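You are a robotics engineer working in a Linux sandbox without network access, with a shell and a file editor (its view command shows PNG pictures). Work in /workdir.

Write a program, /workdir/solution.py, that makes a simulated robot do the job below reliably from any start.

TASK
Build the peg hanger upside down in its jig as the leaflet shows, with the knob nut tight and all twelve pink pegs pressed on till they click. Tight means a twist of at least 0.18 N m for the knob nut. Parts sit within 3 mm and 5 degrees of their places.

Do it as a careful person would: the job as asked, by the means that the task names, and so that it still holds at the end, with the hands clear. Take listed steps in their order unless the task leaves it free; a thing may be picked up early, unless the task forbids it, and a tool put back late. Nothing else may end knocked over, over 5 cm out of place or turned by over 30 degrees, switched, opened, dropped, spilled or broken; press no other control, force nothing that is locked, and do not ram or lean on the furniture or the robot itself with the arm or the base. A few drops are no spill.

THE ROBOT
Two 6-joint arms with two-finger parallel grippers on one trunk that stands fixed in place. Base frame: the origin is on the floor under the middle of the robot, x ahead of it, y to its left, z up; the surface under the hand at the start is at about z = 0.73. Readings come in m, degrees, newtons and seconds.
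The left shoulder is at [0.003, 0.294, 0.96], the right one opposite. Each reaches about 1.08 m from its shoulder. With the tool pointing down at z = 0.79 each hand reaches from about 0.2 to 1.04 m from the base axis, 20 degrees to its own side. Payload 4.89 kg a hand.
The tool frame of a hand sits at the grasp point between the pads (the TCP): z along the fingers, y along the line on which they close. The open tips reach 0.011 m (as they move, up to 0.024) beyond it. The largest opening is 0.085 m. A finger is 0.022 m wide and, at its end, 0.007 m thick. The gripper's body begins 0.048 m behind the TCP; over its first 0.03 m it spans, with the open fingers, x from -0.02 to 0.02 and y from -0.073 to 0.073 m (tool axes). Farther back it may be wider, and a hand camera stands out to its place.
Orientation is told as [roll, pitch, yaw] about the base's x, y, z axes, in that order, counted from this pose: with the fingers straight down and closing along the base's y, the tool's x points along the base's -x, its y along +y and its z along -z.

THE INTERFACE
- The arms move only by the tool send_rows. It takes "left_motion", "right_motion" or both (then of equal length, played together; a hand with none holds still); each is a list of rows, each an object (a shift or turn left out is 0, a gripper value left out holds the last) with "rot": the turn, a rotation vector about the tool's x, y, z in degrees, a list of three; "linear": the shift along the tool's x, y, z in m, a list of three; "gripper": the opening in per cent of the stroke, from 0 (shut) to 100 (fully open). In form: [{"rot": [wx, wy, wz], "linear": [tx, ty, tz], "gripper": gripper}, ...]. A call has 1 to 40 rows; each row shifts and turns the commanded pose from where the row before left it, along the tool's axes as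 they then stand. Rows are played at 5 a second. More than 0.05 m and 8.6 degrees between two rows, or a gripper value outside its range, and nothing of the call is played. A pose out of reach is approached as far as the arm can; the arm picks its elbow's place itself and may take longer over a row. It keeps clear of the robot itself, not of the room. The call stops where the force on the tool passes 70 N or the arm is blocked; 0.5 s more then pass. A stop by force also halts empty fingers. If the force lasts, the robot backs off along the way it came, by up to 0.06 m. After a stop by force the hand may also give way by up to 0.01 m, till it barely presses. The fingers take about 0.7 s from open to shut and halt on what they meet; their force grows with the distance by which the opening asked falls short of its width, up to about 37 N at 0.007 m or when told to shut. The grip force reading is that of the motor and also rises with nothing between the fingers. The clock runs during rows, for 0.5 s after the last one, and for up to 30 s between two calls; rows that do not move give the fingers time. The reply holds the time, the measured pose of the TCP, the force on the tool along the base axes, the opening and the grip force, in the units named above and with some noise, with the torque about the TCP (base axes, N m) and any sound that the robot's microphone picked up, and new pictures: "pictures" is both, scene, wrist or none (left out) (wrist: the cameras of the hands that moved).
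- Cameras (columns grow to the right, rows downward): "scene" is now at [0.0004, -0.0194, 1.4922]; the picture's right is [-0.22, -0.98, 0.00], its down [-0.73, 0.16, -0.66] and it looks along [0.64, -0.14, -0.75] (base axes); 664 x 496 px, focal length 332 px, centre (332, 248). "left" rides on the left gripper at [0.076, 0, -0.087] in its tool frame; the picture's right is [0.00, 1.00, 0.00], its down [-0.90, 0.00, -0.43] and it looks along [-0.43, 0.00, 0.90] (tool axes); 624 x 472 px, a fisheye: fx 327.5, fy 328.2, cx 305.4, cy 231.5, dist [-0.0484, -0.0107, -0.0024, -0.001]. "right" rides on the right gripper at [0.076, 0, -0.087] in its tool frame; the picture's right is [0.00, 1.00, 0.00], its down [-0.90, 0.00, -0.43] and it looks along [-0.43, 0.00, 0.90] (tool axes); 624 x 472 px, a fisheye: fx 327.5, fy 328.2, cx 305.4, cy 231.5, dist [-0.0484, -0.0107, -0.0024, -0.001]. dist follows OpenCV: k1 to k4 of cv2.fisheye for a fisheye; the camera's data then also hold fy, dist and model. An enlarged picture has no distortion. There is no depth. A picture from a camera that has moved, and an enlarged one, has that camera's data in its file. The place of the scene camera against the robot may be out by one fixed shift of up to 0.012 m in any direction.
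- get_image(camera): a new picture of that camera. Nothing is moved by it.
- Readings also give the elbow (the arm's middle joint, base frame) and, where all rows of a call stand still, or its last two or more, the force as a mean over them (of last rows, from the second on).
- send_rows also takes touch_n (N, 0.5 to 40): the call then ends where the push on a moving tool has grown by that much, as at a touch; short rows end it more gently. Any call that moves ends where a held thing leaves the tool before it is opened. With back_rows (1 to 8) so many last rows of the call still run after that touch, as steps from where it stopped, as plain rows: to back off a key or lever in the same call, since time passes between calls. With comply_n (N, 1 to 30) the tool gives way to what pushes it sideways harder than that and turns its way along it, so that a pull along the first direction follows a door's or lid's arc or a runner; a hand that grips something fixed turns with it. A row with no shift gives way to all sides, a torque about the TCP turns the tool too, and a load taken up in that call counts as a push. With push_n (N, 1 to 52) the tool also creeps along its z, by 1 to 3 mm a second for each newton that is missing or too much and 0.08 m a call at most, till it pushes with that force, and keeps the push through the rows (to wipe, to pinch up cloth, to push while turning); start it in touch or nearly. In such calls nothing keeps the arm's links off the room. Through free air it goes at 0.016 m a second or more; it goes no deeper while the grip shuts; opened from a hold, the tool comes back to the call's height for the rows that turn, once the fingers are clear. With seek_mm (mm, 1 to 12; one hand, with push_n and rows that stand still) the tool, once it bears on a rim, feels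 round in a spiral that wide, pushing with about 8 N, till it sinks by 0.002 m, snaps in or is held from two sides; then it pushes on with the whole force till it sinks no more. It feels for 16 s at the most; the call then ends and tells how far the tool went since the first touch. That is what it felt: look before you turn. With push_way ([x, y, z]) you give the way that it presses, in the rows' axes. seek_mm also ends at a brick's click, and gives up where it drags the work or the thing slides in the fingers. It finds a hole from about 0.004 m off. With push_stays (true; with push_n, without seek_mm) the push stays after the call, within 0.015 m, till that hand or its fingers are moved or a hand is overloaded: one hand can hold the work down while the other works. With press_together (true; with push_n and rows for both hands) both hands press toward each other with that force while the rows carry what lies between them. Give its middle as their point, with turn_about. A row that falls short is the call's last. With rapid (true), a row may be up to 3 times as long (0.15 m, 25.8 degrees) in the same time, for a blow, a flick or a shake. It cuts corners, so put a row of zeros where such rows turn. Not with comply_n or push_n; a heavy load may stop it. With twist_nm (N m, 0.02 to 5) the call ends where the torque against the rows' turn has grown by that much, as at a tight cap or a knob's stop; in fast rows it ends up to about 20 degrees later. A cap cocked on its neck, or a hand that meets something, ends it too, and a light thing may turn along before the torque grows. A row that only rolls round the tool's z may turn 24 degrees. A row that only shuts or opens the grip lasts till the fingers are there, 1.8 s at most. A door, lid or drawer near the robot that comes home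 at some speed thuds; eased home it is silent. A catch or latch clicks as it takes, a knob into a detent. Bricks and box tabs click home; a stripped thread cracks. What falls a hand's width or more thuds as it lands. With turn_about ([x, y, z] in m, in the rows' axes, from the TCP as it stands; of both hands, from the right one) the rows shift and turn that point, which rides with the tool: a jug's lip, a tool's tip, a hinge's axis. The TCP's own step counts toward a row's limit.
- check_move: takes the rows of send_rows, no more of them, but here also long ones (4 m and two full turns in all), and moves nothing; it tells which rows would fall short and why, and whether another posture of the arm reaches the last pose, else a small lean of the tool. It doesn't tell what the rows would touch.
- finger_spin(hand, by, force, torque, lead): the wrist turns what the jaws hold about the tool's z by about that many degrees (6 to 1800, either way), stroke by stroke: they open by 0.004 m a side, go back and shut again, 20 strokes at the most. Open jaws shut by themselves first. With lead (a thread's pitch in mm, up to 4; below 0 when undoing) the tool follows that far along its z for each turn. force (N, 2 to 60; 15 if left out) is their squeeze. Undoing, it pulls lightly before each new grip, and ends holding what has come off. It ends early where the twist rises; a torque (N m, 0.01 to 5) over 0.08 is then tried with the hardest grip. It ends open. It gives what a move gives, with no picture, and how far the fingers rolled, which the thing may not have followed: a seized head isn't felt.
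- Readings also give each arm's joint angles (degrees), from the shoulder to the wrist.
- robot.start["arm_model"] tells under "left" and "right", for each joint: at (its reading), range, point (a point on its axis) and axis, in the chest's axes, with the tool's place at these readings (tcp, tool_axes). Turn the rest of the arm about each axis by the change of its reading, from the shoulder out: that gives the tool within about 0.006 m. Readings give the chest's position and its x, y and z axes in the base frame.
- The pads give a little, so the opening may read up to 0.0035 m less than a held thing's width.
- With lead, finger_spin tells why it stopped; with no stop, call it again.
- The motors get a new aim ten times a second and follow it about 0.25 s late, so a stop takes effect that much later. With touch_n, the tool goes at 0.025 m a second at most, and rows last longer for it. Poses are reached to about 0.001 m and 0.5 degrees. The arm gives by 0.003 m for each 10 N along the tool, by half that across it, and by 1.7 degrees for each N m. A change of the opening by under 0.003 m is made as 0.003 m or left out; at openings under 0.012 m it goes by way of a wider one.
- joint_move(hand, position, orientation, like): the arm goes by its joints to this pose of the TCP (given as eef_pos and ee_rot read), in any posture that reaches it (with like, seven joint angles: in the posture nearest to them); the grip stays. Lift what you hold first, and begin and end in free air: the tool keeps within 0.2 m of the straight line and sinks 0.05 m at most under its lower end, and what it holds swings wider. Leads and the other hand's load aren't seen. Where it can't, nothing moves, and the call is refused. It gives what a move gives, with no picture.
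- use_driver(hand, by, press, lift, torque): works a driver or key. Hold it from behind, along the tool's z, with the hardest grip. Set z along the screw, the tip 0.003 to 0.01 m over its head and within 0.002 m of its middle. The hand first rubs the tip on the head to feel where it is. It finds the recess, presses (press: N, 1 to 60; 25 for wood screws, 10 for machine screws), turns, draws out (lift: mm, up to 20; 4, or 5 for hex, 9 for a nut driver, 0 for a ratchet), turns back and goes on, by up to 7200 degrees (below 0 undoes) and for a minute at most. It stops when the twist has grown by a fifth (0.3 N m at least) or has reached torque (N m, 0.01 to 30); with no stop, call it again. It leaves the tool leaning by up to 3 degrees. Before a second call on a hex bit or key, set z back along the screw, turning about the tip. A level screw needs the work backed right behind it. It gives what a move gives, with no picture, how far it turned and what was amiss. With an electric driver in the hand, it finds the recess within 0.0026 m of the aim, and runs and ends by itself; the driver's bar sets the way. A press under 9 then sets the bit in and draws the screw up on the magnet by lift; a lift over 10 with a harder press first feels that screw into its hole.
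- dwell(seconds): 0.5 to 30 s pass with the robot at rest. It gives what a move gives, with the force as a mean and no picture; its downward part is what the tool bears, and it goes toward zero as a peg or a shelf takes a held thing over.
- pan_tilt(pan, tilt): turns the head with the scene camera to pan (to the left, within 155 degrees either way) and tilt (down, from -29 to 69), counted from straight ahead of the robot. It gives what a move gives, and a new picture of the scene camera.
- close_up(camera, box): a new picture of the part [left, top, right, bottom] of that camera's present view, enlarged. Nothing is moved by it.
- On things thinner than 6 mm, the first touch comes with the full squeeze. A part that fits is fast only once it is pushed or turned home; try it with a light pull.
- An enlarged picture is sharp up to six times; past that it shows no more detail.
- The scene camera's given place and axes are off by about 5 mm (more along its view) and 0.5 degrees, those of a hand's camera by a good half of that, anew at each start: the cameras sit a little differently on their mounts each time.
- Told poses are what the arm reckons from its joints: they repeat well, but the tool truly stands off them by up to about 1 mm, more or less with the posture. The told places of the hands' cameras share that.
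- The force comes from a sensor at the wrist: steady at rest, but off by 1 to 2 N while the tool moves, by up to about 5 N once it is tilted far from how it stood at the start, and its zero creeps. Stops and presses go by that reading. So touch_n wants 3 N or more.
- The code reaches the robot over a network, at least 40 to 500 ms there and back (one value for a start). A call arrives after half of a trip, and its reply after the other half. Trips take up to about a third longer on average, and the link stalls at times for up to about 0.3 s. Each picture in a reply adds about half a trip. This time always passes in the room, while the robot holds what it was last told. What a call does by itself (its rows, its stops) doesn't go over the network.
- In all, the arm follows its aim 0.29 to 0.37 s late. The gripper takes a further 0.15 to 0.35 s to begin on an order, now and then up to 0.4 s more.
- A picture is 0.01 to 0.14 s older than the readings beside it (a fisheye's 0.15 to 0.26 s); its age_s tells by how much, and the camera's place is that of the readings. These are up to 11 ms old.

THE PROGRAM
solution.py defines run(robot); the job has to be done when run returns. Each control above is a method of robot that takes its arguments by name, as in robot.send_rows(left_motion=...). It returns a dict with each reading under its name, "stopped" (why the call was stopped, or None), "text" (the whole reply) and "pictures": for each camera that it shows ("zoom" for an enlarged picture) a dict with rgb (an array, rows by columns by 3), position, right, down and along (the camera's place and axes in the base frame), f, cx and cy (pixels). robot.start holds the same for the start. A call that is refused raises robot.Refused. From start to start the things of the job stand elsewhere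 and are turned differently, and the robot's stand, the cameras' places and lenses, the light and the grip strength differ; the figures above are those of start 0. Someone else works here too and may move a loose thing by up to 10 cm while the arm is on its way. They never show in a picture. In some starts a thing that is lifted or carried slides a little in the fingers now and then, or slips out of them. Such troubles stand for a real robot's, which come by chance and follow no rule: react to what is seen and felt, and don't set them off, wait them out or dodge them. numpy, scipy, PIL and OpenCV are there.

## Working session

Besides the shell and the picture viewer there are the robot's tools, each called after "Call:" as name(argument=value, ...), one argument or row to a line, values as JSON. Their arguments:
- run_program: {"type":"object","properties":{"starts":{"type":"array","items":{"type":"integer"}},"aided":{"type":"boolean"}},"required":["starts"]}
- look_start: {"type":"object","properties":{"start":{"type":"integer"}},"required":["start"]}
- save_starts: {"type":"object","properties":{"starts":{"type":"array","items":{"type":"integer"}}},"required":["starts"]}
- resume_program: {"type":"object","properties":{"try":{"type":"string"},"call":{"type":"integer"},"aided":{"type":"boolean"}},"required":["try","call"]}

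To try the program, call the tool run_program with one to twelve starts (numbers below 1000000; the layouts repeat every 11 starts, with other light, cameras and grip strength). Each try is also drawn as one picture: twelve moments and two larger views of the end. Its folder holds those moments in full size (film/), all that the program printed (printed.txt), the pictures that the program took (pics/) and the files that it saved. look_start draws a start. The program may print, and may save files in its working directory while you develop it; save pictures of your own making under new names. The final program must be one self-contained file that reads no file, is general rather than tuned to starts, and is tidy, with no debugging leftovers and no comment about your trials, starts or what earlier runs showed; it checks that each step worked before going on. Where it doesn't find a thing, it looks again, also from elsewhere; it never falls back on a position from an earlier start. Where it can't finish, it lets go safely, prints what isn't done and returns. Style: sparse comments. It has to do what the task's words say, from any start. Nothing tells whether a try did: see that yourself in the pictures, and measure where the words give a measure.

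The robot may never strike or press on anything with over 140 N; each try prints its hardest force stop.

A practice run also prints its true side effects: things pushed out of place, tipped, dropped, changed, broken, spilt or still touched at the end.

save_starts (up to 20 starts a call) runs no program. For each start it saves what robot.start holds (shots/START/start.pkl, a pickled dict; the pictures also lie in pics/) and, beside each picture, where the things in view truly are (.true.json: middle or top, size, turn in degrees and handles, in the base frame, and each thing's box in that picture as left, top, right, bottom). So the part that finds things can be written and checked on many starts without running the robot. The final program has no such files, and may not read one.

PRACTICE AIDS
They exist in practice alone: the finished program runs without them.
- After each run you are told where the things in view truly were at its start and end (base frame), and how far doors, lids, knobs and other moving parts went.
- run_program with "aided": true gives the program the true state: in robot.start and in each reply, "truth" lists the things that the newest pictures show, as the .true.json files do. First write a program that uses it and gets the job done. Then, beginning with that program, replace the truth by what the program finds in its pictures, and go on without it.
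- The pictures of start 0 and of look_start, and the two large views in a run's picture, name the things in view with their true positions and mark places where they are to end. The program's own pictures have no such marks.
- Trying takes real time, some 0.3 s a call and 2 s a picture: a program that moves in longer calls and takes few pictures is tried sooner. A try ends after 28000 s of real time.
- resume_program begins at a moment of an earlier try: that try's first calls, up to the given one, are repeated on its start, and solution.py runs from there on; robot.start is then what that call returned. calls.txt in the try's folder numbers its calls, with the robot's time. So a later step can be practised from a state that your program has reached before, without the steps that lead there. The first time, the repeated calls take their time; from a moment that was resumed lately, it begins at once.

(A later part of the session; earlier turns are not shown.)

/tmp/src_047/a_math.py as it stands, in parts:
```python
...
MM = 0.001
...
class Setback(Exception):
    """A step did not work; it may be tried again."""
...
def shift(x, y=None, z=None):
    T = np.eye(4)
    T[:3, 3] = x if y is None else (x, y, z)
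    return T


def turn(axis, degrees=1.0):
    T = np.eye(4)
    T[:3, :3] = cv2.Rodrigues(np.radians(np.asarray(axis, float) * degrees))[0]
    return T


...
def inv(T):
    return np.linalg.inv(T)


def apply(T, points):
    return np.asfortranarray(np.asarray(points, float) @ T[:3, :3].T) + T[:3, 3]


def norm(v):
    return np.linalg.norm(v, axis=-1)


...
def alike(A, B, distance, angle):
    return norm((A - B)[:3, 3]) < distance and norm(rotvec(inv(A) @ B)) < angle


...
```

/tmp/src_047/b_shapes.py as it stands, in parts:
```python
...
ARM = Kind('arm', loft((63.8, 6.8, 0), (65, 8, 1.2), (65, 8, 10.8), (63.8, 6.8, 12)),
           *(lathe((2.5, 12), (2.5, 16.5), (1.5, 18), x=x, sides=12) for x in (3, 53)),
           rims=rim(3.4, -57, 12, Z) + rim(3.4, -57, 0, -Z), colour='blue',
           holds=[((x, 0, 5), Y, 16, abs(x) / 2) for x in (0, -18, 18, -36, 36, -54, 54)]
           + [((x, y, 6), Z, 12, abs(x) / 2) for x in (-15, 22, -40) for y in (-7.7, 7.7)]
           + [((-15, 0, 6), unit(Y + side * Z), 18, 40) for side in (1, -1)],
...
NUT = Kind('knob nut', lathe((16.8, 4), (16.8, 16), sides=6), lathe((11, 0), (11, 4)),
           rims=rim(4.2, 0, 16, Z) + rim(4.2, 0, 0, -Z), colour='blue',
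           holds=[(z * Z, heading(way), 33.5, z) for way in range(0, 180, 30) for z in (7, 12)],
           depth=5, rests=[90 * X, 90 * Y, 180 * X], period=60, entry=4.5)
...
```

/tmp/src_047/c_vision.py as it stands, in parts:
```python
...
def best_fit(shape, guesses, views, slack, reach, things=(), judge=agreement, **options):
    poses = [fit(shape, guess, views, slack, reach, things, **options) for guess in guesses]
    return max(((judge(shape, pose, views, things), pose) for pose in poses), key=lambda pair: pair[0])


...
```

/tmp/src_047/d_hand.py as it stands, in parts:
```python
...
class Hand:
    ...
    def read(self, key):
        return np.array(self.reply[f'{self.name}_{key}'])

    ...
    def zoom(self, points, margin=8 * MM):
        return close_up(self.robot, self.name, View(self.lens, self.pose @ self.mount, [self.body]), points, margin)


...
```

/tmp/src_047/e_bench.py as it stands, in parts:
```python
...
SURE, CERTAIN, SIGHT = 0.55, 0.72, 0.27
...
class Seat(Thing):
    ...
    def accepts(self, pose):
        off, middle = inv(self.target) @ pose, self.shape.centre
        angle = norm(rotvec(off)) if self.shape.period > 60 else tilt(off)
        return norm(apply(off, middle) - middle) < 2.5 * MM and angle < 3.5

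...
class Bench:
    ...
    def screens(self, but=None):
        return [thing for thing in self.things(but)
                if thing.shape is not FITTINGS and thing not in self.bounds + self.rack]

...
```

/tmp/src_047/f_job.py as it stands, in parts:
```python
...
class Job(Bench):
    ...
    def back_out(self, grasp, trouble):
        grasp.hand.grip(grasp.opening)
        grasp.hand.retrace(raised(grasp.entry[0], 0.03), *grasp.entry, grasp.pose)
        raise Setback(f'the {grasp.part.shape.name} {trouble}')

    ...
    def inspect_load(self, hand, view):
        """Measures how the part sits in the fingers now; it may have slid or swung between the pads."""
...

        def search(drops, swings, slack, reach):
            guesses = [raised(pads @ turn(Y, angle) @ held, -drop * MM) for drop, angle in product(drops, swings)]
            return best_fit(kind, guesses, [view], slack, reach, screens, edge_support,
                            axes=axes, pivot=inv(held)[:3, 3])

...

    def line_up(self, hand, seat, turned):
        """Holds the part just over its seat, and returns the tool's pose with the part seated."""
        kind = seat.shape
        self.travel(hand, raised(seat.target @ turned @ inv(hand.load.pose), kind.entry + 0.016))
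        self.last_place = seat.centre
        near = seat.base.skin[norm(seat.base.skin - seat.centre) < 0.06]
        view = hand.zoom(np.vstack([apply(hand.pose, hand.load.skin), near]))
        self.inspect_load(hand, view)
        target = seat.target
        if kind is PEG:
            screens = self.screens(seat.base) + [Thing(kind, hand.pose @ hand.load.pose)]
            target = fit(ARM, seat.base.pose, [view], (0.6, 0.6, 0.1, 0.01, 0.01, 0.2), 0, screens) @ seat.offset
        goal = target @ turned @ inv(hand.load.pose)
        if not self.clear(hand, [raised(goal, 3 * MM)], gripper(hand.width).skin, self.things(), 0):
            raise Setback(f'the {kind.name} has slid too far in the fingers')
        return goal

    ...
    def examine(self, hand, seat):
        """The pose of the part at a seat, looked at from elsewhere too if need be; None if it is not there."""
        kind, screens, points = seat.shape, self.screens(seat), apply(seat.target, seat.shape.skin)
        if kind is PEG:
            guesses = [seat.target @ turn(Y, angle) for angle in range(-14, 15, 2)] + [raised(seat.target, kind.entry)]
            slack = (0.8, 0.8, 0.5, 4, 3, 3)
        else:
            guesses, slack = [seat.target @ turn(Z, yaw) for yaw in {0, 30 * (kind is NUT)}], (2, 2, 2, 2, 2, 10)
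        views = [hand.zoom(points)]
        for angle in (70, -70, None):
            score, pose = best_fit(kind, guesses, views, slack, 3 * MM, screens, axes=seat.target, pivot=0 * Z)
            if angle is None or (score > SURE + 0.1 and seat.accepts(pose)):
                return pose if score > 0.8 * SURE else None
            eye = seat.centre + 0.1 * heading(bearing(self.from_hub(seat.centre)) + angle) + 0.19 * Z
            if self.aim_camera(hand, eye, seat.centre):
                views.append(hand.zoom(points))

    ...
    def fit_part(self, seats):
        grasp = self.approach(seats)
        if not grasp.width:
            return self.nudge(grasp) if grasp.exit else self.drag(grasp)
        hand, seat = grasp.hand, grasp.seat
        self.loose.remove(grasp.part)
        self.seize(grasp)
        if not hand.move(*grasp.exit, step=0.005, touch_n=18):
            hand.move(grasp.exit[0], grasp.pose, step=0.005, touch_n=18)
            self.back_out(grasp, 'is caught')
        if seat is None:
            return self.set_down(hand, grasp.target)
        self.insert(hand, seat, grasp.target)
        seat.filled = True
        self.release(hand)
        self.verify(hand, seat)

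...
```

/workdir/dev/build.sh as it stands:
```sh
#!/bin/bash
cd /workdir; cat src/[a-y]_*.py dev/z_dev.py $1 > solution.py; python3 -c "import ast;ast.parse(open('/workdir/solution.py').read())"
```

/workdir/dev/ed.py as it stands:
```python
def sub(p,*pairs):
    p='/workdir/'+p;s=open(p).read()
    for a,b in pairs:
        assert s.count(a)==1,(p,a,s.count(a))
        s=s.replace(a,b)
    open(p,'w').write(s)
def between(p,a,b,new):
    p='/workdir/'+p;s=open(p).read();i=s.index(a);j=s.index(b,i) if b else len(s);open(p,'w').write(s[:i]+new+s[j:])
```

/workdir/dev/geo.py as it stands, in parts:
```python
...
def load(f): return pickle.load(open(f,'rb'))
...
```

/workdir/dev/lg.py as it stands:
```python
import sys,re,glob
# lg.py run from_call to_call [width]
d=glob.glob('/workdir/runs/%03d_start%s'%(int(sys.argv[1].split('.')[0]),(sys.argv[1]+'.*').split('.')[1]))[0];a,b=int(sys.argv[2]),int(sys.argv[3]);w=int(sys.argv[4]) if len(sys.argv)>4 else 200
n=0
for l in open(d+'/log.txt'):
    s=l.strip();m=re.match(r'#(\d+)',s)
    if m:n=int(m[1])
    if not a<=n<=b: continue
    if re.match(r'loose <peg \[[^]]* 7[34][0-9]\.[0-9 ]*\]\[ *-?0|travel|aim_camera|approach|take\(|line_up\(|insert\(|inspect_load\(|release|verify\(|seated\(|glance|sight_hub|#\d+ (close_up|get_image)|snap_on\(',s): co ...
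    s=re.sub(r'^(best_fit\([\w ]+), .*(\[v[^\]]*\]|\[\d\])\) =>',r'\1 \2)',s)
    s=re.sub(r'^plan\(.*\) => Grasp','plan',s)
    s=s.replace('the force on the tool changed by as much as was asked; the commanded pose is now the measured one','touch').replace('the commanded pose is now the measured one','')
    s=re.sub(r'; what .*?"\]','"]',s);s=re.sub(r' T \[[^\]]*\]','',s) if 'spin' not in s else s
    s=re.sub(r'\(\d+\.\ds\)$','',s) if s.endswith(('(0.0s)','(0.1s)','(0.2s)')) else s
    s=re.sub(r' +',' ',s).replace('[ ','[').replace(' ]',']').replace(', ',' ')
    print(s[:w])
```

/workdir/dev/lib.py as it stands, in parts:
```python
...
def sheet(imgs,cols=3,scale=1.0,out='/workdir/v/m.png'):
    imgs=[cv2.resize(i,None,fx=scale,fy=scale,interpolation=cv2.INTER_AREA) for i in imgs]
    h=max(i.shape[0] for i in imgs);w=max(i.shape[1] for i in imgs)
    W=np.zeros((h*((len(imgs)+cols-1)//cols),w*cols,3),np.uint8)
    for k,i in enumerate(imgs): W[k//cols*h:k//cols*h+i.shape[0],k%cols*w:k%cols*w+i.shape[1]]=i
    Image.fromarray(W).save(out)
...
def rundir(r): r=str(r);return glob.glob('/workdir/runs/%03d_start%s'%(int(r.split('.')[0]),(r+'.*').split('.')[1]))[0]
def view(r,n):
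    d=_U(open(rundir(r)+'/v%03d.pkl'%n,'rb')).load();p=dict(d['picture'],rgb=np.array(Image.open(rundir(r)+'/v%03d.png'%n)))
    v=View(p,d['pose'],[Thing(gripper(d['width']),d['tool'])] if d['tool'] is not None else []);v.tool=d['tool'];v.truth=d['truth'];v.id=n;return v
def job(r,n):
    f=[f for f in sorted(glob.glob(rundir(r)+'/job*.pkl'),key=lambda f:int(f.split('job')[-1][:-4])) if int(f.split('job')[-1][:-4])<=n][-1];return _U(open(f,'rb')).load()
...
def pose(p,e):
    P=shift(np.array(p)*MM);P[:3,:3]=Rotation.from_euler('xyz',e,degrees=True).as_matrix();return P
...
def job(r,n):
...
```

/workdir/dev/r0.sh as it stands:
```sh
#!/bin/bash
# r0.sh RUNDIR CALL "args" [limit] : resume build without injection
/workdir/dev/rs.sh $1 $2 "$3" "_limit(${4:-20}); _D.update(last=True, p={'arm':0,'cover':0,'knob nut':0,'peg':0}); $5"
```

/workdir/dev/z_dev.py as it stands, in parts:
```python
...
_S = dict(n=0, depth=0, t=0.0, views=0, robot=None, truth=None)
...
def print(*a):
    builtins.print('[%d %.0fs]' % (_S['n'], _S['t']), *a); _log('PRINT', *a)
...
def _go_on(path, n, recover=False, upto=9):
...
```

```bash
cd /workdir; cat > /tmp/t1.py <<'EOF'
exec(open('/workdir/dev/lib.py').read())
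import re
# scores of wrong lengthwise offsets, in good pictures of seated and held arms
def grab(run):
    L=[l.strip() for l in open(rundir(run)+'/log.txt')];ctx=None;out=[]
    for l in L:
        if l.startswith('inspect_load('):ctx='load'
        elif l.startswith('examine('):ctx='ex'
        m=re.match(r'best_fit\(([\w ]+),.*\[v(\d+)\]\) => \[([\d.]+), \[([^\]]*)\]\[([^\]]*)\]',l)
        if m and ctx:
            out.append((ctx,m[1],int(m[2]),float(m[3]),pose([float(x) for x in m[4].split()],[float(x) for x in m[5].split()])));ctx=None
    return out
for run in ('47.80','47.83'):
    G=[g for g in grab(run) if g[1]=='arm']
    for ctx,k,n,s,P in G[:6]+G[-2:]:
        J=job(run,n);v=view(run,n);scr=[t for t in J.screens() if t.shape is not ARM or norm(t.centre-apply(P,ARM.centre))>0.02]
        row=[]
        for d in (-50,-30,-15,-8,-4,0,4,8,15,30,50):
            g=P@shift(d*MM,0,0)
            if ctx=='ex': sc,p=best_fit(ARM,[g],[v],(2,2,2,2,2,10),3*MM,scr,axes=g,pivot=0*Z)
            else: sc,p=best_fit(ARM,[g],[v],(0.7,0.4,2,0.3,2,0.5),0,scr,edge_support,axes=g)
            row.append('%.2f/%3.0f'%(sc,(inv(P)@p)[0,3]*1000))
        print(ctx[:2],n,' '.join(row))
v=view('47.86',62);w=view('47.86',67);sheet([v.rgb,w.rgb],2,0.7)
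EOF
python3 /tmp/t1.py
```

```text
lo 49 0.48/-51 0.34/-30 0.30/-15 0.42/ -8 0.50/ -4 0.84/  0 0.44/  4 0.43/  8 0.35/ 15 0.36/ 30 0.48/ 50
ex 54 0.64/-51 0.51/-30 0.54/-16 0.66/ -8 0.72/ -3 0.91/ -0 0.90/  1 0.61/  9 0.66/ 12 0.52/ 29 0.64/ 48
lo 62 0.59/-50 0.24/-30 0.33/-15 0.40/ -8 0.51/ -3 0.88/  0 0.69/  3 0.41/  7 0.38/ 15 0.31/ 30 0.60/ 50
ex 67 0.64/-51 0.47/-31 0.51/-15 0.63/ -8 0.78/ -2 0.88/ -0 0.89/  0 0.53/  7 0.60/ 12 0.49/ 29 0.56/ 48
lo 75 0.47/-50 0.22/-30 0.28/-15 0.42/ -8 0.52/ -3 0.84/  0 0.48/  3 0.36/  7 0.26/ 14 0.28/ 30 0.50/ 50
ex 80 0.61/-51 0.44/-30 0.54/-16 0.71/ -6 0.74/ -4 0.85/  0 0.79/  2 0.61/  7 0.59/ 12 0.49/ 30 0.58/ 49
ex 125 0.61/-50 0.51/-30 0.52/-15 0.61/ -7 0.66/ -5 0.92/  1 0.92/  1 0.62/  7 0.53/ 14 0.50/ 30 0.62/ 50
ex 126 0.67/-51 0.50/-30 0.61/-15 0.77/ -7 0.66/ -4 0.95/  1 0.77/  3 0.65/  7 0.59/ 13 0.52/ 30 0.50/ 50
lo 49 0.57/-50 0.24/-30 0.38/-15 0.40/ -8 0.46/ -4 0.86/  0 0.50/  3 0.45/  7 0.42/ 14 0.24/ 30 0.61/ 50
ex 54 0.66/-51 0.50/-30 0.56/-15 0.59/ -9 0.82/ -1 0.89/ -0 0.90/  0 0.61/  6 0.61/ 12 0.53/ 29 0.60/ 49
lo 62 0.51/-51 0.28/-30 0.30/-15 0.41/ -8 0.52/ -4 0.87/  0 0.55/  3 0.45/  8 0.41/ 15 0.30/ 30 0.51/ 50
ex 67 0.66/-51 0.49/-31 0.50/-16 0.65/ -8 0.76/ -2 0.93/ -0 0.91/  0 0.64/  7 0.64/ 13 0.56/ 29 0.63/ 48
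lo 75 0.50/-50 0.28/-30 0.32/-15 0.39/ -8 0.50/ -3 0.87/  0 0.50/  4 0.41/  8 0.46/ 15 0.32/ 30 0.53/ 50
ex 80 0.63/-51 0.45/-31 0.56/-15 0.62/ -7 0.74/ -2 0.92/ -0 0.92/  0 0.61/  7 0.60/ 12 0.48/ 30 0.66/ 48
ex 138 0.67/-50 0.57/-30 0.60/-15 0.59/ -7 0.65/ -5 0.93/  0 0.93/  0 0.63/  7 0.62/ 14 0.62/ 29 0.56/ 49
ex 139 0.63/-50 0.49/-30 0.52/-15 0.67/ -7 0.94/ -0 0.93/  1 0.92/  1 0.61/  8 0.59/ 13 0.52/ 28 0.62/ 50
```

View /workdir/v/m.png

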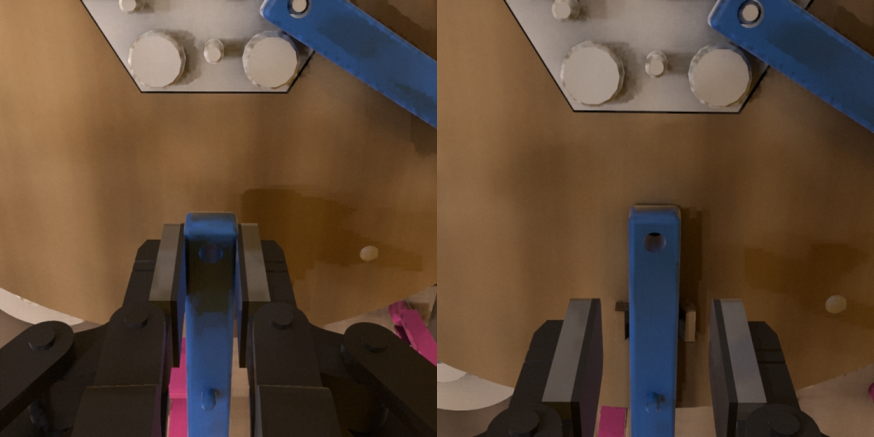

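```bash
cd /workdir; cat > /tmp/e.py <<'EOF'
exec(open('/workdir/dev/ed.py').read())
between('src/f_job.py',"        def search(drops, swings, slack, reach):","    def line_up(self, hand, seat, turned):",'''        def search(slides, drops, swings, slack, reach):
            guesses = [shift(MM * (slide * axes[:3, 0] - drop * Z)) @ pads @ turn(Y, angle) @ held
                       for slide, drop, angle in product(slides, drops, swings)]
            return best_fit(kind, guesses, [view], slack, reach, screens, edge_support,
                            axes=axes, pivot=inv(held)[:3, 3])

        score, pose = search([0], (0, 1.3, 2.6, 4, 5.5), (0, -2.5, 2.5), (0.7, 0.4, 2, 0.3, 2, 0.5), 0)
        ends = (pads[:3, 3] - apply(hand.pose, hand.load.skin)) @ axes[:3, 0] / MM
        for play in ([0], range(-3, 16, 3), range(-18, 19, 6)), (np.arange(ends.min() - 8, ends.max() + 9, 3), [0], [0]):
            if score < CERTAIN:
                wider = search(*play, (2, 0.5, 3, 0.5, 4, 10 if kind is NUT else 1), 3 * MM)
                if wider[0] > max(score, SURE) + 0.1:
                    score, pose = wider
        if score < SURE:
            raise Setback(f'the {kind.name} was not recognised in the fingers')
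        hand.load.pose = inv(hand.pose) @ pose

    def check_hold(self, hand):
        """A long part may have been gripped at another place along its length than was meant."""
        meant = hand.load.pose
        with suppress(Setback):
            self.inspect_load(hand, hand.zoom(apply(hand.pose, hand.load.skin), 30 * MM))
        if alike(hand.load.pose, meant, 3 * MM, 10):
            hand.load.pose = meant

''')
sub('src/f_job.py',("""            if angle is None or (score > SURE + 0.1 and seat.accepts(pose)):
                return pose if score > 0.8 * SURE else None
""","""            if angle is None or (score > CERTAIN and seat.accepts(pose)):
                return pose if score > (SURE + CERTAIN) / 2 else None
"""),("""            self.back_out(grasp, 'is caught')
""","""            self.back_out(grasp, 'is caught')
        if grasp.part.shape is ARM:
            self.check_hold(hand)
"""))
EOF
python3 /tmp/e.py; awk 'length>120' src/*.py; cat dev/rs.sh; sed -n 80,200p dev/z_dev.py; ls dev
```

```text
        for play in ([0], range(-3, 16, 3), range(-18, 19, 6)), (np.arange(ends.min() - 8, ends.max() + 9, 3), [0], [0]):
#!/bin/bash
# rs.sh RUN CALL "args" "python for _D"
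cd /workdir; (cat dev/x_drop.py; echo "${4:-_D['last'] = True; _D['p'] = {k: 0 for k in ('arm', 'cover', 'peg', 'knob nut')\}}"; echo "def _main(robot): _go_on('$1', $2, $3)") > /tmp/x.py; dev/build.sh /tmp/x.py
        if name in ('survey', 'prepare'):
            for p in a[0].loose: _log('   loose', _fmt(p))
        if name == 'inspect_load': _log('   load', _fmt(a[1].load), 'moved', _show(inv(before) @ a[1].load.pose), _true(a[1].load.shape, a[1].pose @ a[1].load.pose))
        if name == 'examine' and r is not None: _log('   off', _show(inv(a[2].target) @ r), _true(a[2].shape, r))
        return r
    if isinstance(owner, dict): owner[name] = g
    else: setattr(owner, name, g)
_CHECKPOINTS = ('fit_part', 'tighten', 'recover', 'audit', 'finish')
_SKIP = 'make_room tops slides nudges covered raise_onto_support on_rack is_new coloured_like confirm crowded note_failure parking things lay_out screens from_hub hands_for reaches clear level_of within_reach missing grasps find_access way_out pinches rim_grasps placings moves seat_targets spot_targets build likeliest admit circle find_way witnesses stock hemmed_in touches drags on_bench'.split()
for _c in (Bench, Job):
    for _n, _f in list(vars(_c).items()):
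        if callable(_f) and not _n.startswith('_') and _n not in _SKIP: _trace(_c, _n, _n in ('plan',))
for _n in ('best_fit', 'solve_mount', 'bench_end'): _trace(globals(), _n, True)
_jinit = Bench.__init__
def _job(s, robot): _jinit(s, robot); _S['job'] = s
Bench.__init__ = _job
_run = run
def run(robot):
    _S['robot'] = _Logged(robot)
    try: _main(_S['robot'])
    except Exception: traceback.print_exc(file=_LOG); builtins.print(traceback.format_exc())
    print('end, cpu %.0f' % time.process_time())
def _resume(path, n):
    job = _S['job'] = _U(open(path, 'rb')).load(); _S['n'] = n
    job.border = getattr(job, 'border', 0.41)
    if len(job.bounds) == 4: job.bounds.insert(2, Thing(BACKDROP, job.frame))
    job.bounds[1].pose = job.frame @ shift(0, job.border, 0)
    for p in job.loose: job.make_room(p)
    return job
def _main(robot): _run(robot)
def _go_on(path, n, recover=False, upto=9):
    job = _resume('/workdir/runs/%s/job%03d.pkl' % (path, n), n); S = job.seats
    try:
        for k, (seats, earlier) in enumerate(((S[:6], ()), (S[6:7], ()), (S[7:8], ()), (S[8:14], ()), (S[14:], S[8:14]))):
            if k > upto: break
            if k == 3 and not job.tight:
                S[7].offset = shift(0, 0, 0.029); persist(job.tighten, S[7])
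            if all(s.filled for s in seats): continue
            if recover: job.recover(seats); recover = False
            job.fill(seats, earlier)
    except (Stuck, Setback) as e: print('NOT FINISHED', e)
    job.stand_clear()
def _limit(n):
    f = Job.fit_part; count = [0]
    def g(self, seats):
        count[0] += 1
        if count[0] > n: raise Stuck('dev limit')
        return f(self, seats)
    Job.fit_part = g
Hand.failures = []
def _setstate(s, d):
    s.__dict__.update({k: v for k, v in d.items() if k != 'pose'})
    if 'pose' in d: s.pose = d['pose']
Thing.__setstate__ = _setstate
Solid.__setstate__ = lambda s, d: s.__dict__.update(d, extent=extent_of(d['corners']))
base.py
build.sh
cal0_left.pkl
cal0_right.pkl
cal1.py
cal2.py
core.py
dr.py
e1.py
e10.py
e2.py
e3.py
e4.py
e5.py
e6.py
e7.py
e8.py
e9.py
ed.py
ev.sh
fa.py
fr.py
fr2.py
fz.py
gap.py
gapv.py
geo.py
kin.py
land.py
landings.pkl
lg.py
lib.py
log.py
lt.py
map.py
mont.py
mount0_left.pkl
mount0_right.pkl
ortho.py
pl.py
r0.sh
rs.sh
same.py
sv.py
sv2.py
t.py
t1.py
t2.py
t3.py
t4.py
t5.py
t6.py
why.py
x_drop.py
x_nudge.py
z_dev.py
```

```bash
cd /workdir; cat > /tmp/e.py <<'EOF'
exec(open('/workdir/dev/ed.py').read())
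between('src/f_job.py',"        def search(slides, drops, swings, slack, reach):","        if score < SURE:\n            raise Setback(f'the {kind.name} was not recognised in",'''        def search(moves, slack, reach):
            guesses = [shift(MM * (slide * axes[:3, 0] - drop * Z)) @ pads @ turn(Y, angle) @ held
                       for slide, drop, angle in moves]
            return best_fit(kind, guesses, [view], slack, reach, screens, edge_support,
                            axes=axes, pivot=inv(held)[:3, 3])

        score, pose = search(product([0], (0, 1.3, 2.6, 4, 5.5), (0, -2.5, 2.5)), (0.7, 0.4, 2, 0.3, 2, 0.5), 0)
        if score < CERTAIN:
            span = (pads[:3, 3] - apply(hand.pose, hand.load.skin)) @ axes[:3, 0] / MM
            moves = [*product([0], range(-3, 16, 3), range(-18, 19, 6)),
                     *product(np.arange(span.min() - 8, span.max() + 9, 3), [0], [0])]
            wider = search(moves, (2, 0.5, 3, 0.5, 4, 10 if kind is NUT else 1), 3 * MM)
            if wider[0] > max(score, SURE) + 0.1:
                score, pose = wider
''')
EOF
python3 /tmp/e.py; awk 'length>120' src/*.py; dev/r0.sh 047_start86 54 "False, 0" 2; cat dev/x_drop.py | head -40
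```

```text
_follow = Hand.follow
_seize = Job.seize
_D = dict(rng=None, rows=None, p=dict(arm=0.3, cover=0.5, peg=0.3), last=False, most=16)
def _seize2(self, grasp):
    _seize(self, grasp)
    if _D['rng'] is None: _D['rng'] = np.random.default_rng(int(abs(self.left.lens['f']) * 1000) + _D.get('seed', 0))
    doomed = grasp.seat is not None and not _D['last'] and _D['rng'].random() < _D['p'].get(grasp.part.shape.name, 0.6)
    _D['rows'] = int(_D['rng'].integers(_D.get('least', 1), _D['most'])) if doomed else None
    if grasp.seat is not None: _D['last'] = doomed
def _follow2(self, poses, opening=None, **options):
    if options: _D['rows'] = None
    if self.load and _D['rows'] is not None:
        if _D['rows'] >= len(poses): _D['rows'] -= len(poses)
        else:
            k, _D['rows'] = _D['rows'], None
            batch = poses[:k + 2]
            steps = [inv(a) @ b for a, b in zip([self.aim] + batch, batch)]
            rows = [{'linear': step[:3, 3].tolist(), 'rot': rotvec(step).tolist()} for step in steps]
            rows[k]['gripper'] = 100 * (self.width + 0.012) / 0.085
            kind, self.load, self.aim = self.load.shape, None, batch[-1]
            self.send(rows); self.grip(0)
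            raise Setback(f'INJECTED drop of {kind.name} at {np.round(self.pose[:3, 3] * 1000)}')
    return _follow(self, poses, opening, **options)
Job.seize, Hand.follow = _seize2, _follow2
_choose = Job.choose; _NW = [0]
def _choose2(self, seats):
    try: g = _choose(self, seats)
    except Setback as e:
        _NW[0] += 'no way' in str(e)
        if _NW[0] > 1: raise Stuck('dev: ' + str(e))
        raise
    _NW[0] = 0
    return g
Job.choose = _choose2
```

Call:
resume_program(
  try="047_start86",
  call=54,
)

```text
start 86: the program ran to its end; ended at 232 s after 35 calls; force stops 0; side effects: none; picture: runs/048_start86/film.png
truly, at the start (base frame, m): hanger arm middle [0.411, 0.06, 0.739], turned -9.0 degrees; hanger arm middle [0.404, 0.135, 0.739], turned 21.0 degrees; hanger arm middle [0.537, 0.234, 0.739], turned 6.0 degrees; hanger arm middle [0.581, 0.065, 0.739], turned 5.0 degrees; hanger arm middle [0.611, 0.117, 0.739], turned 7.0 degrees; hanger arm middle [0.641, 0.169, 0.739], turned -5.0 degrees; hub cover middle [0.412, -0.319, 0.738], turned -92.0 degrees; knob nut middle [0.43, -0.425, 0.738], turned -67.0 degrees; hanger peg middle [0.5, -0.343, 0.771], turned -90.0 degrees; hanger peg middle [0.5, -0.389, 0.771], turned -90.0 degrees; hanger peg middle [0.5, -0.435, 0.771], turned -90.0 degrees; hanger peg middle [0.5, -0.481, 0.771], turned -90.0 degrees; hanger peg middle [0.57, -0.343, 0.771], turned -90.0 degrees; hanger peg middle [0.57, -0.389, 0.771], turned -90.0 degrees; hanger peg middle [0.57, -0.435, 0.771], turned -90.0 degrees; hanger peg middle [0.57, -0.481, 0.771], turned -90.0 degrees
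truly, at the end (base frame, m): hanger arm middle [0.593, -0.183, 0.819], turned -30.0 degrees; hanger arm middle [0.404, 0.135, 0.739], turned 21.0 degrees; hanger arm middle [0.537, 0.234, 0.739], turned 6.0 degrees; hanger arm middle [0.581, 0.065, 0.739], turned 5.0 degrees; hanger arm middle [0.52, -0.224, 0.819], turned -90.0 degrees; hanger arm middle [0.641, 0.169, 0.739], turned -5.0 degrees; hub cover middle [0.412, -0.319, 0.738], turned -92.0 degrees; knob nut middle [0.43, -0.425, 0.738], turned -67.0 degrees; hanger peg middle [0.5, -0.343, 0.771], turned -90.0 degrees; hanger peg middle [0.5, -0.389, 0.771], turned -90.0 degrees; hanger peg middle [0.5, -0.435, 0.771], turned -90.0 degrees; hanger peg middle [0.5, -0.481, 0.771], turned -90.0 degrees; hanger peg middle [0.57, -0.343, 0.771], turned -90.0 degrees; hanger peg middle [0.57, -0.389, 0.771], turned -90.0 degrees; hanger peg middle [0.57, -0.435, 0.771], turned -90.0 degrees; hanger peg middle [0.57, -0.481, 0.771], turned -90.0 degrees
[63 172s] Trying again: the arm has slid too far in the fingers.
[88 225s] NOT FINISHED dev limit
[89 232s] end, cpu 6
```

```bash
cd /workdir; python3 dev/lg.py 48.86 59 90 190 | grep -v "^loose"
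```

```text
#59 l 1 t 161.5 [0.6102 0.1167 0.7555] [-0.1 -0.1 7.7] F [-0.19 -0.08 0.21] w 0.0161 38.9
#60 l 6 {'touch_n': 18} t 163.6 [0.6103 0.1164 0.7775] [-0.1 -0.1 7.7] F [-0.3 -0.6 -0.3] w 0.0161 39.2
check_hold(left)
best_fit(arm [v61]) [0.2727 [610.7 115.9 751.3][-0.1 -2.6 7.1]] (0.3s)
best_fit(arm [v61]) [0.9056 [661.7 122.2 752.2][-0. 0.4 6.8]] (2.5s)
load <arm [-51.7 -0.6 25.5][-179.9 -0.5 -179.1]> moved [51.3 -0.6 0.5][0.1 0.3 -0.9]
#62 l 19 t 171.9 [0.5205 -0.1737 0.8628] [-0.2 -0.5 -89.0] F [-0.23 -0.73 -0.81] w 0.0161 38.6
best_fit(arm [v63]) [0.8642 [520.8 -227.1 836.8][-0.2 -0.3 -89.8]] (0.3s)
load <arm [-52.7 -0.6 26.5][-180. -0.2 -179.2]> moved [1. 0.1 -1.][-0. -0.3 0.1]
! line_up Setback('the arm has slid too far in the fingers')
! insert Setback('the arm has slid too far in the fingers')
! fit_part Setback('the arm has slid too far in the fingers')
PRINT Trying again: the arm has slid too far in the fingers.
recover([6])
let_go(left)
put_aside(left)
set_down(left [610.5 116.1 729.6][0. 0. 0.])
#64 l 18 t 177.3 [0.5579 0.1165 0.7736] [-0.2 -0.1 0.9] F [-0.42 -0.14 -0.2] w 0.0161 39.1
best_fit(arm [v65]) [0.9274 [610.4 116.6 743.6][-0.2 4. 0.6]] (0.3s)
load <arm [-52.5 -0.1 30.2][-180. -4.1 -179.7]> moved [-0.2 0.4 -3.7][-0. 3.8 0.5]
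#66 l 12 {'touch_n': 4} t 180.7 [0.5565 0.1165 0.7553] [-0.1 -4.3 0.4] F [-0.6 -0.8 1.2] w 0.0161 38.4 STOP ["stopped in row 10 (left hand): the force on the tool changed by as much as was a
#67 l 1 t 182.3 [0.5565 0.1165 0.7554] [-0.1 -4.3 0.4] F [-0.28 -0.57 0.31] w 0.026 0.1
#68 l 5 t 184.3 [0.5563 0.1164 0.8054] [-0.1 -3.9 0.4] F [-1.12 -0.6 -0.2] w 0.026 0.0
survey([556.3 115.9 729.6])
#69 l 21 t 189.5 [0.6247 0.0084 0.9577] [-9.8 11.3 -92.7] F [-0.87 -0.91 -0.18] w 0.026 0.0
#71 l 8 t 192.5 [0.5684 0.135 0.9707] [0.1 0.1 -90.2] F [-0.21 -0.01 -0.33] w 0.026 0.0
#73 l 8 t 195.5 [0.4766 0.0284 0.9611] [10.3 7.9 -87.7] F [-0.84 -0.75 0.01] w 0.026 0.1
fit_part([5])
choose([5])
plan(left <arm [610.5 116.1 729.6][0. 0. 0.]> tool [610.5 116.1 755.3][0. 0. 0.] lean 0 open 0.034 aside [0. 0. 22.] -> seat [519.7 -225.5 809.6][0. 0. -90.2]) (0.3s)
choose => Grasp(left <arm [610.5 116.1 729.6][0. 0. 0.]> tool [610.5 116.1 755.3][0. 0. 0.] lean 0 open 0.034 aside [0. 0. 22.] -> seat [519.7 -225.5 809.6][0. 0. -90.2]) (0.3s)
#75 l 20 t 201.8 [0.6101 0.1171 0.8175] [0.2 0.0 0.2] F [0.19 -0.33 -0.22] w 0.034 0.1
best_fit(arm [v76]) [0.9211 [610.9 116.3 729.4][-0. 0. 0.3]] 
plan(left <arm [610.9 116.3 729.4][-0. 0. 0.3]> tool [610.9 116.3 755.1][-0. 0. 0.3] lean 0 open 0.034 aside [0. 0. 22.] -> seat [519.7 -225.5 809.6][0. 0. -90.2]) 
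seize(Grasp(left <arm [610.9 116.3 729.4][-0. 0. 0.3]> tool [610.9 116.3 755.1][-0. 0. 0.3] lean 0 open 0.034 aside [0. 0. 22.] -> seat [519.7 -225.5 809.6][0. 0. -90.2]))
#77 l 1 t 203.6 [0.611 0.117 0.8075] [0.2 0.0 0.2] F [-0.6 -0.5 -0.1] w 0.034 0.0
#78 l 8 {'touch_n': 6} t 206.8 [0.6108 0.1169 0.7559] [0.2 0.0 0.2] F [0.0 -1.3 -0.5] w 0.034 0.0
#79 l 1 t 208.6 [0.6108 0.1169 0.7559] [0.2 0.0 0.2] F [-0.04 -1.08 -0.3] w 0.0161 38.9
#80 l 6 {'touch_n': 18} t 210.7 [0.6106 0.1169 0.7775] [0.2 0.0 0.2] F [-0.2 -0.3 -1.2] w 0.0161 38.8
check_hold(left)
best_fit(arm [v81]) [0.8584 [610.7 116.6 750.4][0.2 -0.3 0.2]] (0.3s)
load <arm [-0.1 0.1 27.2][180. 0.3 -180.]> moved [0.1 0.1 -0.6][-0. -0.4 -0.]
#82 l 17 t 215.8 [0.5197 -0.2248 0.864] [-0.1 0.1 -90.0] F [-0.24 0.0 -0.24] w 0.0161 39.3
best_fit(arm [v83]) [0.868 [519.6 -225.8 836.4][-0.2 -0.5 -90.]] (0.3s)
load <arm [-0.5 -0.1 27.7][179.9 0.6 -180.]> moved [0.4 -0.1 -1.1][-0.1 -0.6 -0.]
line_up => [519.7 -225.3 837.3][179.9 -0.6 89.9] (0.3s)
#84 l 2 t 217.9 [0.5202 -0.224 0.8567] [0.0 0.6 -90.0] F [-0.2 0.0 0.0] w 0.0161 38.8
#85 l 12 {'touch_n': 5} t 221.2 [0.5204 -0.2241 0.8359] [0.0 0.1 -90.1] F [-0.9 1.1 4.3] w 0.0161 38.4
#86 l 1 t 223.2 [0.5204 -0.2241 0.8358] [0.0 0.0 -90.0] F [-0.57 0.31 0.01] w 0.026 0.1
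#87 l 5 t 225.2 [0.5205 -0.224 0.8836] [0.1 0.5 -90.0] F [-1.0 -0.16 -0.53] w 0.026 0.1
examine(left <arm [519.7 -225.5 809.6][0. 0. -90.2]>)
best_fit(arm [v88]) [0.9051 [520.6 -224.7 809.][0.6 0.5 -89.9]] 
examine => [520.6 -224.7 809.][0.6 0.5 -89.9] 
off [-0.8 0.8 -0.6][0.6 0.5 0.2]
! fill Stuck('dev limit')
PRINT NOT FINISHED dev limit
stand_clear()
let_go(left)
park(left)
#89 l 26 t 231.8 [0.4202 0.3997 1.1302] [0.2 0.2 0.0] F [-0.4 0.59 -0.21] w 0.0255 0.0
PRINT end cpu 6
```

```bash
cd /workdir; cat > /tmp/y.py <<'EOF'
_seize0 = Job.seize
_OFF = [45, -25, 20, 58, -8]
def _seize3(self, grasp):
    d = _OFF.pop(0) if _OFF and grasp.seat is not None and not _S.get('was') else 0
    _S['was'] = bool(d) and False
    T = shift(grasp.part.pose[:3, 0] * d * MM)
    if d:
        print('offset', d)
        grasp.pose = T @ grasp.pose; grasp.entry = [T @ p for p in grasp.entry]; grasp.exit = [T @ p for p in grasp.exit]
    _seize0(self, grasp)
Job.seize = _seize3
def _main(robot): _go_on('047_start80', 41, False, 0)
EOF
ls runs/047_start80 | grep job | head -3; dev/build.sh /tmp/y.py
```

```text
job041.pkl
job054.pkl
job067.pkl
```

Call:
resume_program(
  try="047_start80",
  call=41,
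)

```text
start 80: the program ran to its end; ended at 305 s after 106 calls; force stops 0; side effects: none; picture: runs/049_start80/film.png
truly, at the start (base frame, m): hanger arm middle [0.393, 0.046, 0.739], turned -6.0 degrees; hanger arm middle [0.406, 0.111, 0.739], turned 17.0 degrees; hanger arm middle [0.392, 0.2, 0.739], turned -3.0 degrees; hanger arm middle [0.668, 0.061, 0.739], turned 9.0 degrees; hanger arm middle [0.642, 0.15, 0.739], turned 3.0 degrees; hanger arm middle [0.568, 0.223, 0.739], turned 24.0 degrees; hub cover middle [0.402, -0.303, 0.738], turned -82.0 degrees; knob nut middle [0.34, -0.497, 0.738], turned -56.0 degrees; hanger peg middle [0.5, -0.343, 0.771], turned -90.0 degrees; hanger peg middle [0.5, -0.389, 0.771], turned -90.0 degrees; hanger peg middle [0.5, -0.435, 0.771], turned -90.0 degrees; hanger peg middle [0.5, -0.481, 0.771], turned -90.0 degrees; hanger peg middle [0.57, -0.343, 0.771], turned -90.0 degrees; hanger peg middle [0.57, -0.389, 0.771], turned -90.0 degrees; hanger peg middle [0.57, -0.435, 0.771], turned -90.0 degrees; hanger peg middle [0.57, -0.481, 0.771], turned -90.0 degrees
truly, at the end (base frame, m): hanger arm middle [0.593, -0.182, 0.819], turned -30.0 degrees; hanger arm middle [0.593, -0.098, 0.819], turned 30.0 degrees; hanger arm middle [0.52, -0.055, 0.819], turned 89.0 degrees; hanger arm middle [0.52, -0.225, 0.819], turned -90.0 degrees; hanger arm middle [0.446, -0.182, 0.819], turned -150.0 degrees; hanger arm middle [0.445, -0.096, 0.819], turned 150.0 degrees; hub cover middle [0.402, -0.303, 0.738], turned -82.0 degrees; knob nut middle [0.34, -0.497, 0.738], turned -56.0 degrees; hanger peg middle [0.5, -0.343, 0.771], turned -90.0 degrees; hanger peg middle [0.5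, -0.389, 0.771], turned -90.0 degrees; hanger peg middle [0.5, -0.435, 0.771], turned -90.0 degrees; hanger peg middle [0.5, -0.481, 0.771], turned -90.0 degrees; hanger peg middle [0.57, -0.343, 0.771], turned -90.0 degrees; hanger peg middle [0.57, -0.389, 0.771], turned -90.0 degrees; hanger peg middle [0.57, -0.435, 0.771], turned -90.0 degrees; hanger peg middle [0.57, -0.481, 0.771], turned -90.0 degrees
[43 100s] offset 45
[47 106s] Trying again: the arm was not gripped.
[55 123s] offset -25
[69 149s] offset 20
[84 184s] offset 58
[98 209s] offset -8
[147 305s] end, cpu 19
```

```bash
cd /workdir; python3 dev/lg.py 49.80 41 115 170 | grep -E "^load|^off|PRINT|best_fit\(arm \[v[0-9]+\]\)" | cut -c1-150; python3 dev/lg.py 47.81 405 440 170 | grep -v "^loose" | grep -v "^best_fit" | head -60
```

```text
best_fit(arm [v43]) [0.9214 [393.5 46. 729.5][0.1 -0. -5.8]] 
PRINT offset 45
PRINT Trying again: the arm was not gripped.
best_fit(arm [v55]) [0.9147 [393.9 46. 730.][0.2 0.1 -5.9]] 
PRINT offset -25
best_fit(arm [v60]) [0.1941 [368.9 47.9 748.8][0. 0.3 -5.7]] (0.3s)
best_fit(arm [v60]) [0.895 [394.2 45.5 749.8][0. -0.5 -5.7]] (2.2s)
load <arm [-25.3 -0.1 27.3][-180. 0.6 179.8]> moved [25.5 -0.1 -1.5][0. -0.6 0.2]
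best_fit(arm [v62]) [0.8957 [593. -182.4 834.][0. 4. -30.]] (0.3s)
load <arm [-24.7 0.1 29.4][-180. -3.3 179.8]> moved [-0.6 0.2 -2.1][0. 3.8 -0.1]
best_fit(arm [v67]) [0.9137 [593.1 -182.4 810.4][-0. 1.1 -30.1]] 
off [-0.7 -0.2 0.7][-0. 1.1 -0.]
best_fit(arm [v69]) [0.9072 [668.4 61.2 729.7][0.1 0.2 9.1]] 
PRINT offset 20
best_fit(arm [v74]) [0.3779 [687.3 64.5 749.6][0.5 3.7 9.7]] (0.3s)
best_fit(arm [v74]) [0.886 [668.5 61.3 751.7][0.4 0. 9.5]] (2.0s)
load <arm [20.3 -0. 25.7][179.9 -0. 179.6]> moved [-19.8 -0. -0.4][-0.1 -0.2 0.4]
best_fit(arm [v76]) [0.8892 [519.8 -225.1 835.2][-0.2 -0.1 -90.2]] (0.3s)
load <arm [20.2 -0.2 26.4][179.9 0. 179.8]> moved [0.1 -0.2 -0.7][-0.1 -0.1 -0.2]
best_fit(arm [v82]) [0.9079 [520.5 -223.7 809.9][0.1 1.2 -90.]] 
off [-1.3 0.5 0.3][0.1 1.2 0.]
best_fit(arm [v84]) [0.8937 [406.8 110.7 730.][-0.3 0.2 16.9]] 
PRINT offset 58
best_fit(arm [v89]) [0.4018 [461.3 127.2 752.2][-0.1 -2.2 16.7]] (0.3s)
best_fit(arm [v89]) [0.8986 [406.5 110.8 751.][-0.2 0.3 16.5]] (2.0s)
load <arm [58.2 0.1 26.1][179.9 -0.2 -179.6]> moved [-57.8 0.1 -1.][-0.1 0. -0.4]
best_fit(arm [v91]) [0.9106 [593.9 -98.1 833.4][0. -2.8 30.2]] (0.3s)
load <arm [58.3 -0.2 29.2][179.8 2.9 180.]> moved [0. -0.3 -3.1][-0. -3.1 0.4]
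best_fit(arm [v96]) [0.9186 [594.1 -97.8 809.3][-0.3 -0.2 30.1]] 
off [0.1 -0.4 -0.3][-0.3 -0.2 0.2]
best_fit(arm [v98]) [0.931 [641.7 150.5 729.9][0. 0.4 2.5]] 
PRINT offset -8
best_fit(arm [v103]) [0.5029 [634.2 150.3 751.3][-0.1 1.9 2.4]] 
best_fit(arm [v103]) [0.8902 [641.9 150.7 750.7][-0.1 -0.1 2.5]] (2.1s)
load <arm [-7.8 -0. 26.5][-180. -0.1 180.]> moved [8.3 -0. -0.7][0. -0.5 0.]
best_fit(arm [v105]) [0.8975 [445.7 -181.9 836.6][0.1 -0.1 -150.1]] (0.3s)
load <arm [-8.1 -0.1 27.1][180. -0. 179.9]> moved [0.3 -0.1 -0.6][-0. -0. 0.]
best_fit(arm [v110]) [0.9334 [446.6 -181.9 809.3][0.2 0.4 -150.1]] 
off [-0.3 -0.4 -0.4][0.2 0.4 -0.1]
best_fit(arm [v112]) [0.8855 [392.2 200.5 730.6][0.2 -0.1 -3.4]] 
#405 r 8 {'touch_n': 6} t 1057.0 [0.4948 -0.4378 0.7589] [0.2 0.1 -62.6] F [-0.4 0.2 0.1] w 0.03 0.0
#406 r 1 t 1058.7 [0.4947 -0.4378 0.7589] [0.1 0.1 -62.6] F [-0.43 0.21 0.18] w 0.012 33.6
#407 r 6 {'touch_n': 18} t 1060.7 [0.4942 -0.4378 0.7808] [0.1 0.1 -62.6] F [0.9 -0.3 -0.1] w 0.012 34.1
set_down(right [468.3 -531.4 738.][-150. 90. 0.])
#408 r 9 t 1063.3 [0.4381 -0.5139 0.7777] [0.1 1.4 -30.2] F [0.08 0.17 -0.77] w 0.012 33.4
load <peg [-35.9 0.2 21.3][-0.7 -89. -179.4]> moved [1.1 -0.2 -0.2][-0. -0.4 0.]
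#410 r 12 {'touch_n': 4} t 1066.4 [0.4377 -0.5137 0.7593] [-0.2 0.9 -30.3] F [0.2 0.3 0.7] w 0.012 33.8 STOP ["stopped in row 9 (right hand): the force on the tool change
#411 r 1 t 1067.8 [0.4377 -0.5136 0.7593] [-0.2 0.9 -30.3] F [0.45 0.12 0.83] w 0.0221 0.2
#412 r 5 t 1069.7 [0.4376 -0.5137 0.8096] [-0.2 0.9 -30.3] F [-0.27 0.38 -0.28] w 0.0221 0.1
fit_part([<peg [569.6 -327.8 822.][0. 0. -90.]>])
choose([<peg [569.6 -327.8 822.][0. 0. -90.]>])
study(<peg [468.3 -531.4 738.][-150. 90. 0.]>)
#413 r 7 t 1071.9 [0.4245 -0.5372 0.8544] [6.1 -9.1 -29.5] F [-0.31 -0.06 0.46] w 0.0221 0.1
#415 r 17 t 1076.5 [0.4529 -0.5046 0.861] [0.0 -0.1 61.0] F [0.31 0.01 -0.04] w 0.0221 0.0
#417 r 7 t 1079.0 [0.5269 -0.4709 0.8526] [15.7 10.4 65.0] F [0.34 -0.45 -0.35] w 0.0221 0.0
study => 0.922 (1.0s)
plan(left <peg [468.2 -531.4 738.1][-160.9 89. -11.1]> tool [432.8 -510.7 756.2][0.5 -50. -30.7] lean 50 open 0.030000000000000002 aside [1.3 -10.9 22.] -> spot [441.5 -5
choose => Grasp(left <peg [468.2 -531.4 738.1][-160.9 89. -11.1]> tool [432.8 -510.7 756.2][0.5 -50. -30.7] lean 50 open 0.030000000000000002 aside [1.3 -10.9 22.] -> spo
park(right)
#419 r 20 t 1085.5 [0.4208 -0.4017 1.1303] [0.1 0.4 0.1] F [0.76 -0.09 -0.27] w 0.0221 0.1
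! travel Setback('the left hand has no clear way')
! approach Setback('the left hand has no clear way')
! fit_part Setback('the left hand has no clear way')
PRINT Trying again: the left hand has no clear way.
recover([6])
let_go(left)
survey([419.3 399.7 730.])
#420 l 21 t 1093.0 [0.4991 0.3239 0.9631] [-10.2 6.7 -92.3] F [0.68 -0.4 0.95] w 0.0259 0.1
#422 l 8 t 1095.7 [0.393 0.4191 0.9706] [-0.1 0.1 -90.0] F [-0.36 -0.32 0.72] w 0.0259 0.1
#424 l 8 t 1098.5 [0.3523 0.2879 0.9566] [9.7 12.8 -87.1] F [-0.55 -0.81 1.22] w 0.0259 0.0
fit_part([<peg [569.6 -327.8 822.][0. 0. -90.]>])
choose([<peg [569.6 -327.8 822.][0. 0. -90.]>])
study(<peg [468.2 -531.4 738.1][-160.9 89. -11.1]>)
park(left)
#426 l 21 t 1103.8 [0.4194 0.3996 1.1295] [0.0 0.1 -0.1] F [-0.25 -0.05 1.48] w 0.0259 0.0
#427 r 13 t 1107.3 [0.431 -0.5039 0.8548] [-1.4 -9.6 0.2] F [0.69 0.1 0.11] w 0.0221 0.0
#429 r 13 t 1111.1 [0.4546 -0.5057 0.8606] [0.1 -0.1 59.8] F [0.87 -0.18 -0.2] w 0.0221 0.1
#431 r 7 t 1113.6 [0.5281 -0.4718 0.852] [15.8 11.0 64.0] F [0.37 -0.74 -1.44] w 0.0221 0.1
study => 0.9068 (1.0s)
plan(left <peg [468. -531.5 738.3][-153. 89. -3.3]> tool [432.6 -510.9 756.5][0.7 -50. -30.8] lean 50 open 0.030000000000000002 aside [1.3 -10.9 22.] -> spot [441.5 -515.
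choose => Grasp(left <peg [468. -531.5 738.3][-153. 89. -3.3]> tool [432.6 -510.9 756.5][0.7 -50. -30.8] lean 50 open 0.030000000000000002 aside [1.3 -10.9 22.] -> spot [
park(right)
#433 r 20 t 1120.0 [0.4207 -0.4009 1.1299] [0.2 0.0 0.2] F [0.14 -0.04 -0.35] w 0.0221 0.0
! travel Setback('the left hand has no clear way')
! approach Setback('the left hand has no clear way')
! fit_part Setback('the left hand has no clear way')
PRINT Trying again: the left hand has no clear way.
recover([6])
let_go(left)
survey([419.5 399.8 730.])
#434 l 21 t 1127.5 [0.499 0.3239 0.9645] [-10.4 6.7 -92.5] F [0.29 -0.57 0.55] w 0.0259 0.0
#436 l 8 t 1130.3 [0.3937 0.419 0.9706] [0.2 0.1 -89.9] F [-0.08 -0.34 0.68] w 0.0259 0.1
#438 l 8 t 1133.0 [0.3536 0.2876 0.9578] [9.5 12.6 -87.3] F [-0.47 -0.84 1.1] w 0.0259 0.0
fit_part([<peg [569.6 -327.8 822.][0. 0. -90.]>])
choose([<peg [569.6 -327.8 822.][0. 0. -90.]>])
study(<peg [468. -531.5 738.3][-153. 89. -3.3]>)
park(left)
#440 l 21 t 1138.4 [0.4199 0.4001 1.1296] [0.0 -0.3 -0.1] F [-0.22 -0.47 1.07] w 0.0259 0.0
```

```bash
cd /workdir; rm -rf /tmp/src_050; cp -r src /tmp/src_050; cat src/[a-f]_*.py > solution.py; awk 'length>120' solution.py; python3 -m pyflakes solution.py 2>&1 | head; python3 -c "import ast;ast.parse(open('solution.py').read())"; wc -l solution.py; grep -n -E "open\(|truth|pickle|print\(" solution.py; grep -n "#" solution.py; head -22 solution.py
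```

```text
python3.13: No module named pyflakes
1755 solution.py
1659:                print(f'Trying again: {setback}.')
1741:            print(f'Trying again: {setback}.')
1749:        print('The hanger is built.')
1751:        print(f'Not finished: {trouble}. Left to do: {job.left_to_do()}.')
1755:        print(f'The hands are not clear: {trouble}.')
28:# Poses are 4 x 4 matrices, lengths metres, angles degrees.
116:# Shapes are given in millimetres.
347:# Seeing
605:# Moving
713:            # After a stop the commanded pose is known only roughly; the landings scatter about it.
758:# The bench: what stands where, and how the hands get about on it
762:# How a camera goes round a place: its distance to the side, its height, and the angle between its views.
1053:# The job
1414:        # The pads centre the part and square it up.
"""Builds the peg hanger in its jig: six arms, the cover, the knob nut, the inner pegs, the outer pegs."""
from collections import Counter
from contextlib import suppress
from functools import cached_property, lru_cache
from itertools import islice, product
from time import process_time

import cv2
import numpy as np
from scipy import ndimage
from scipy.optimize import least_squares
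from scipy.spatial import ConvexHull
from scipy.spatial.transform import Rotation

MM = 0.001
X, Y, Z = np.eye(3)
DOWN = np.diag([-1.0, 1.0, -1.0, 1.0])


class Setback(Exception):
    """A step did not work; it may be tried again."""
```

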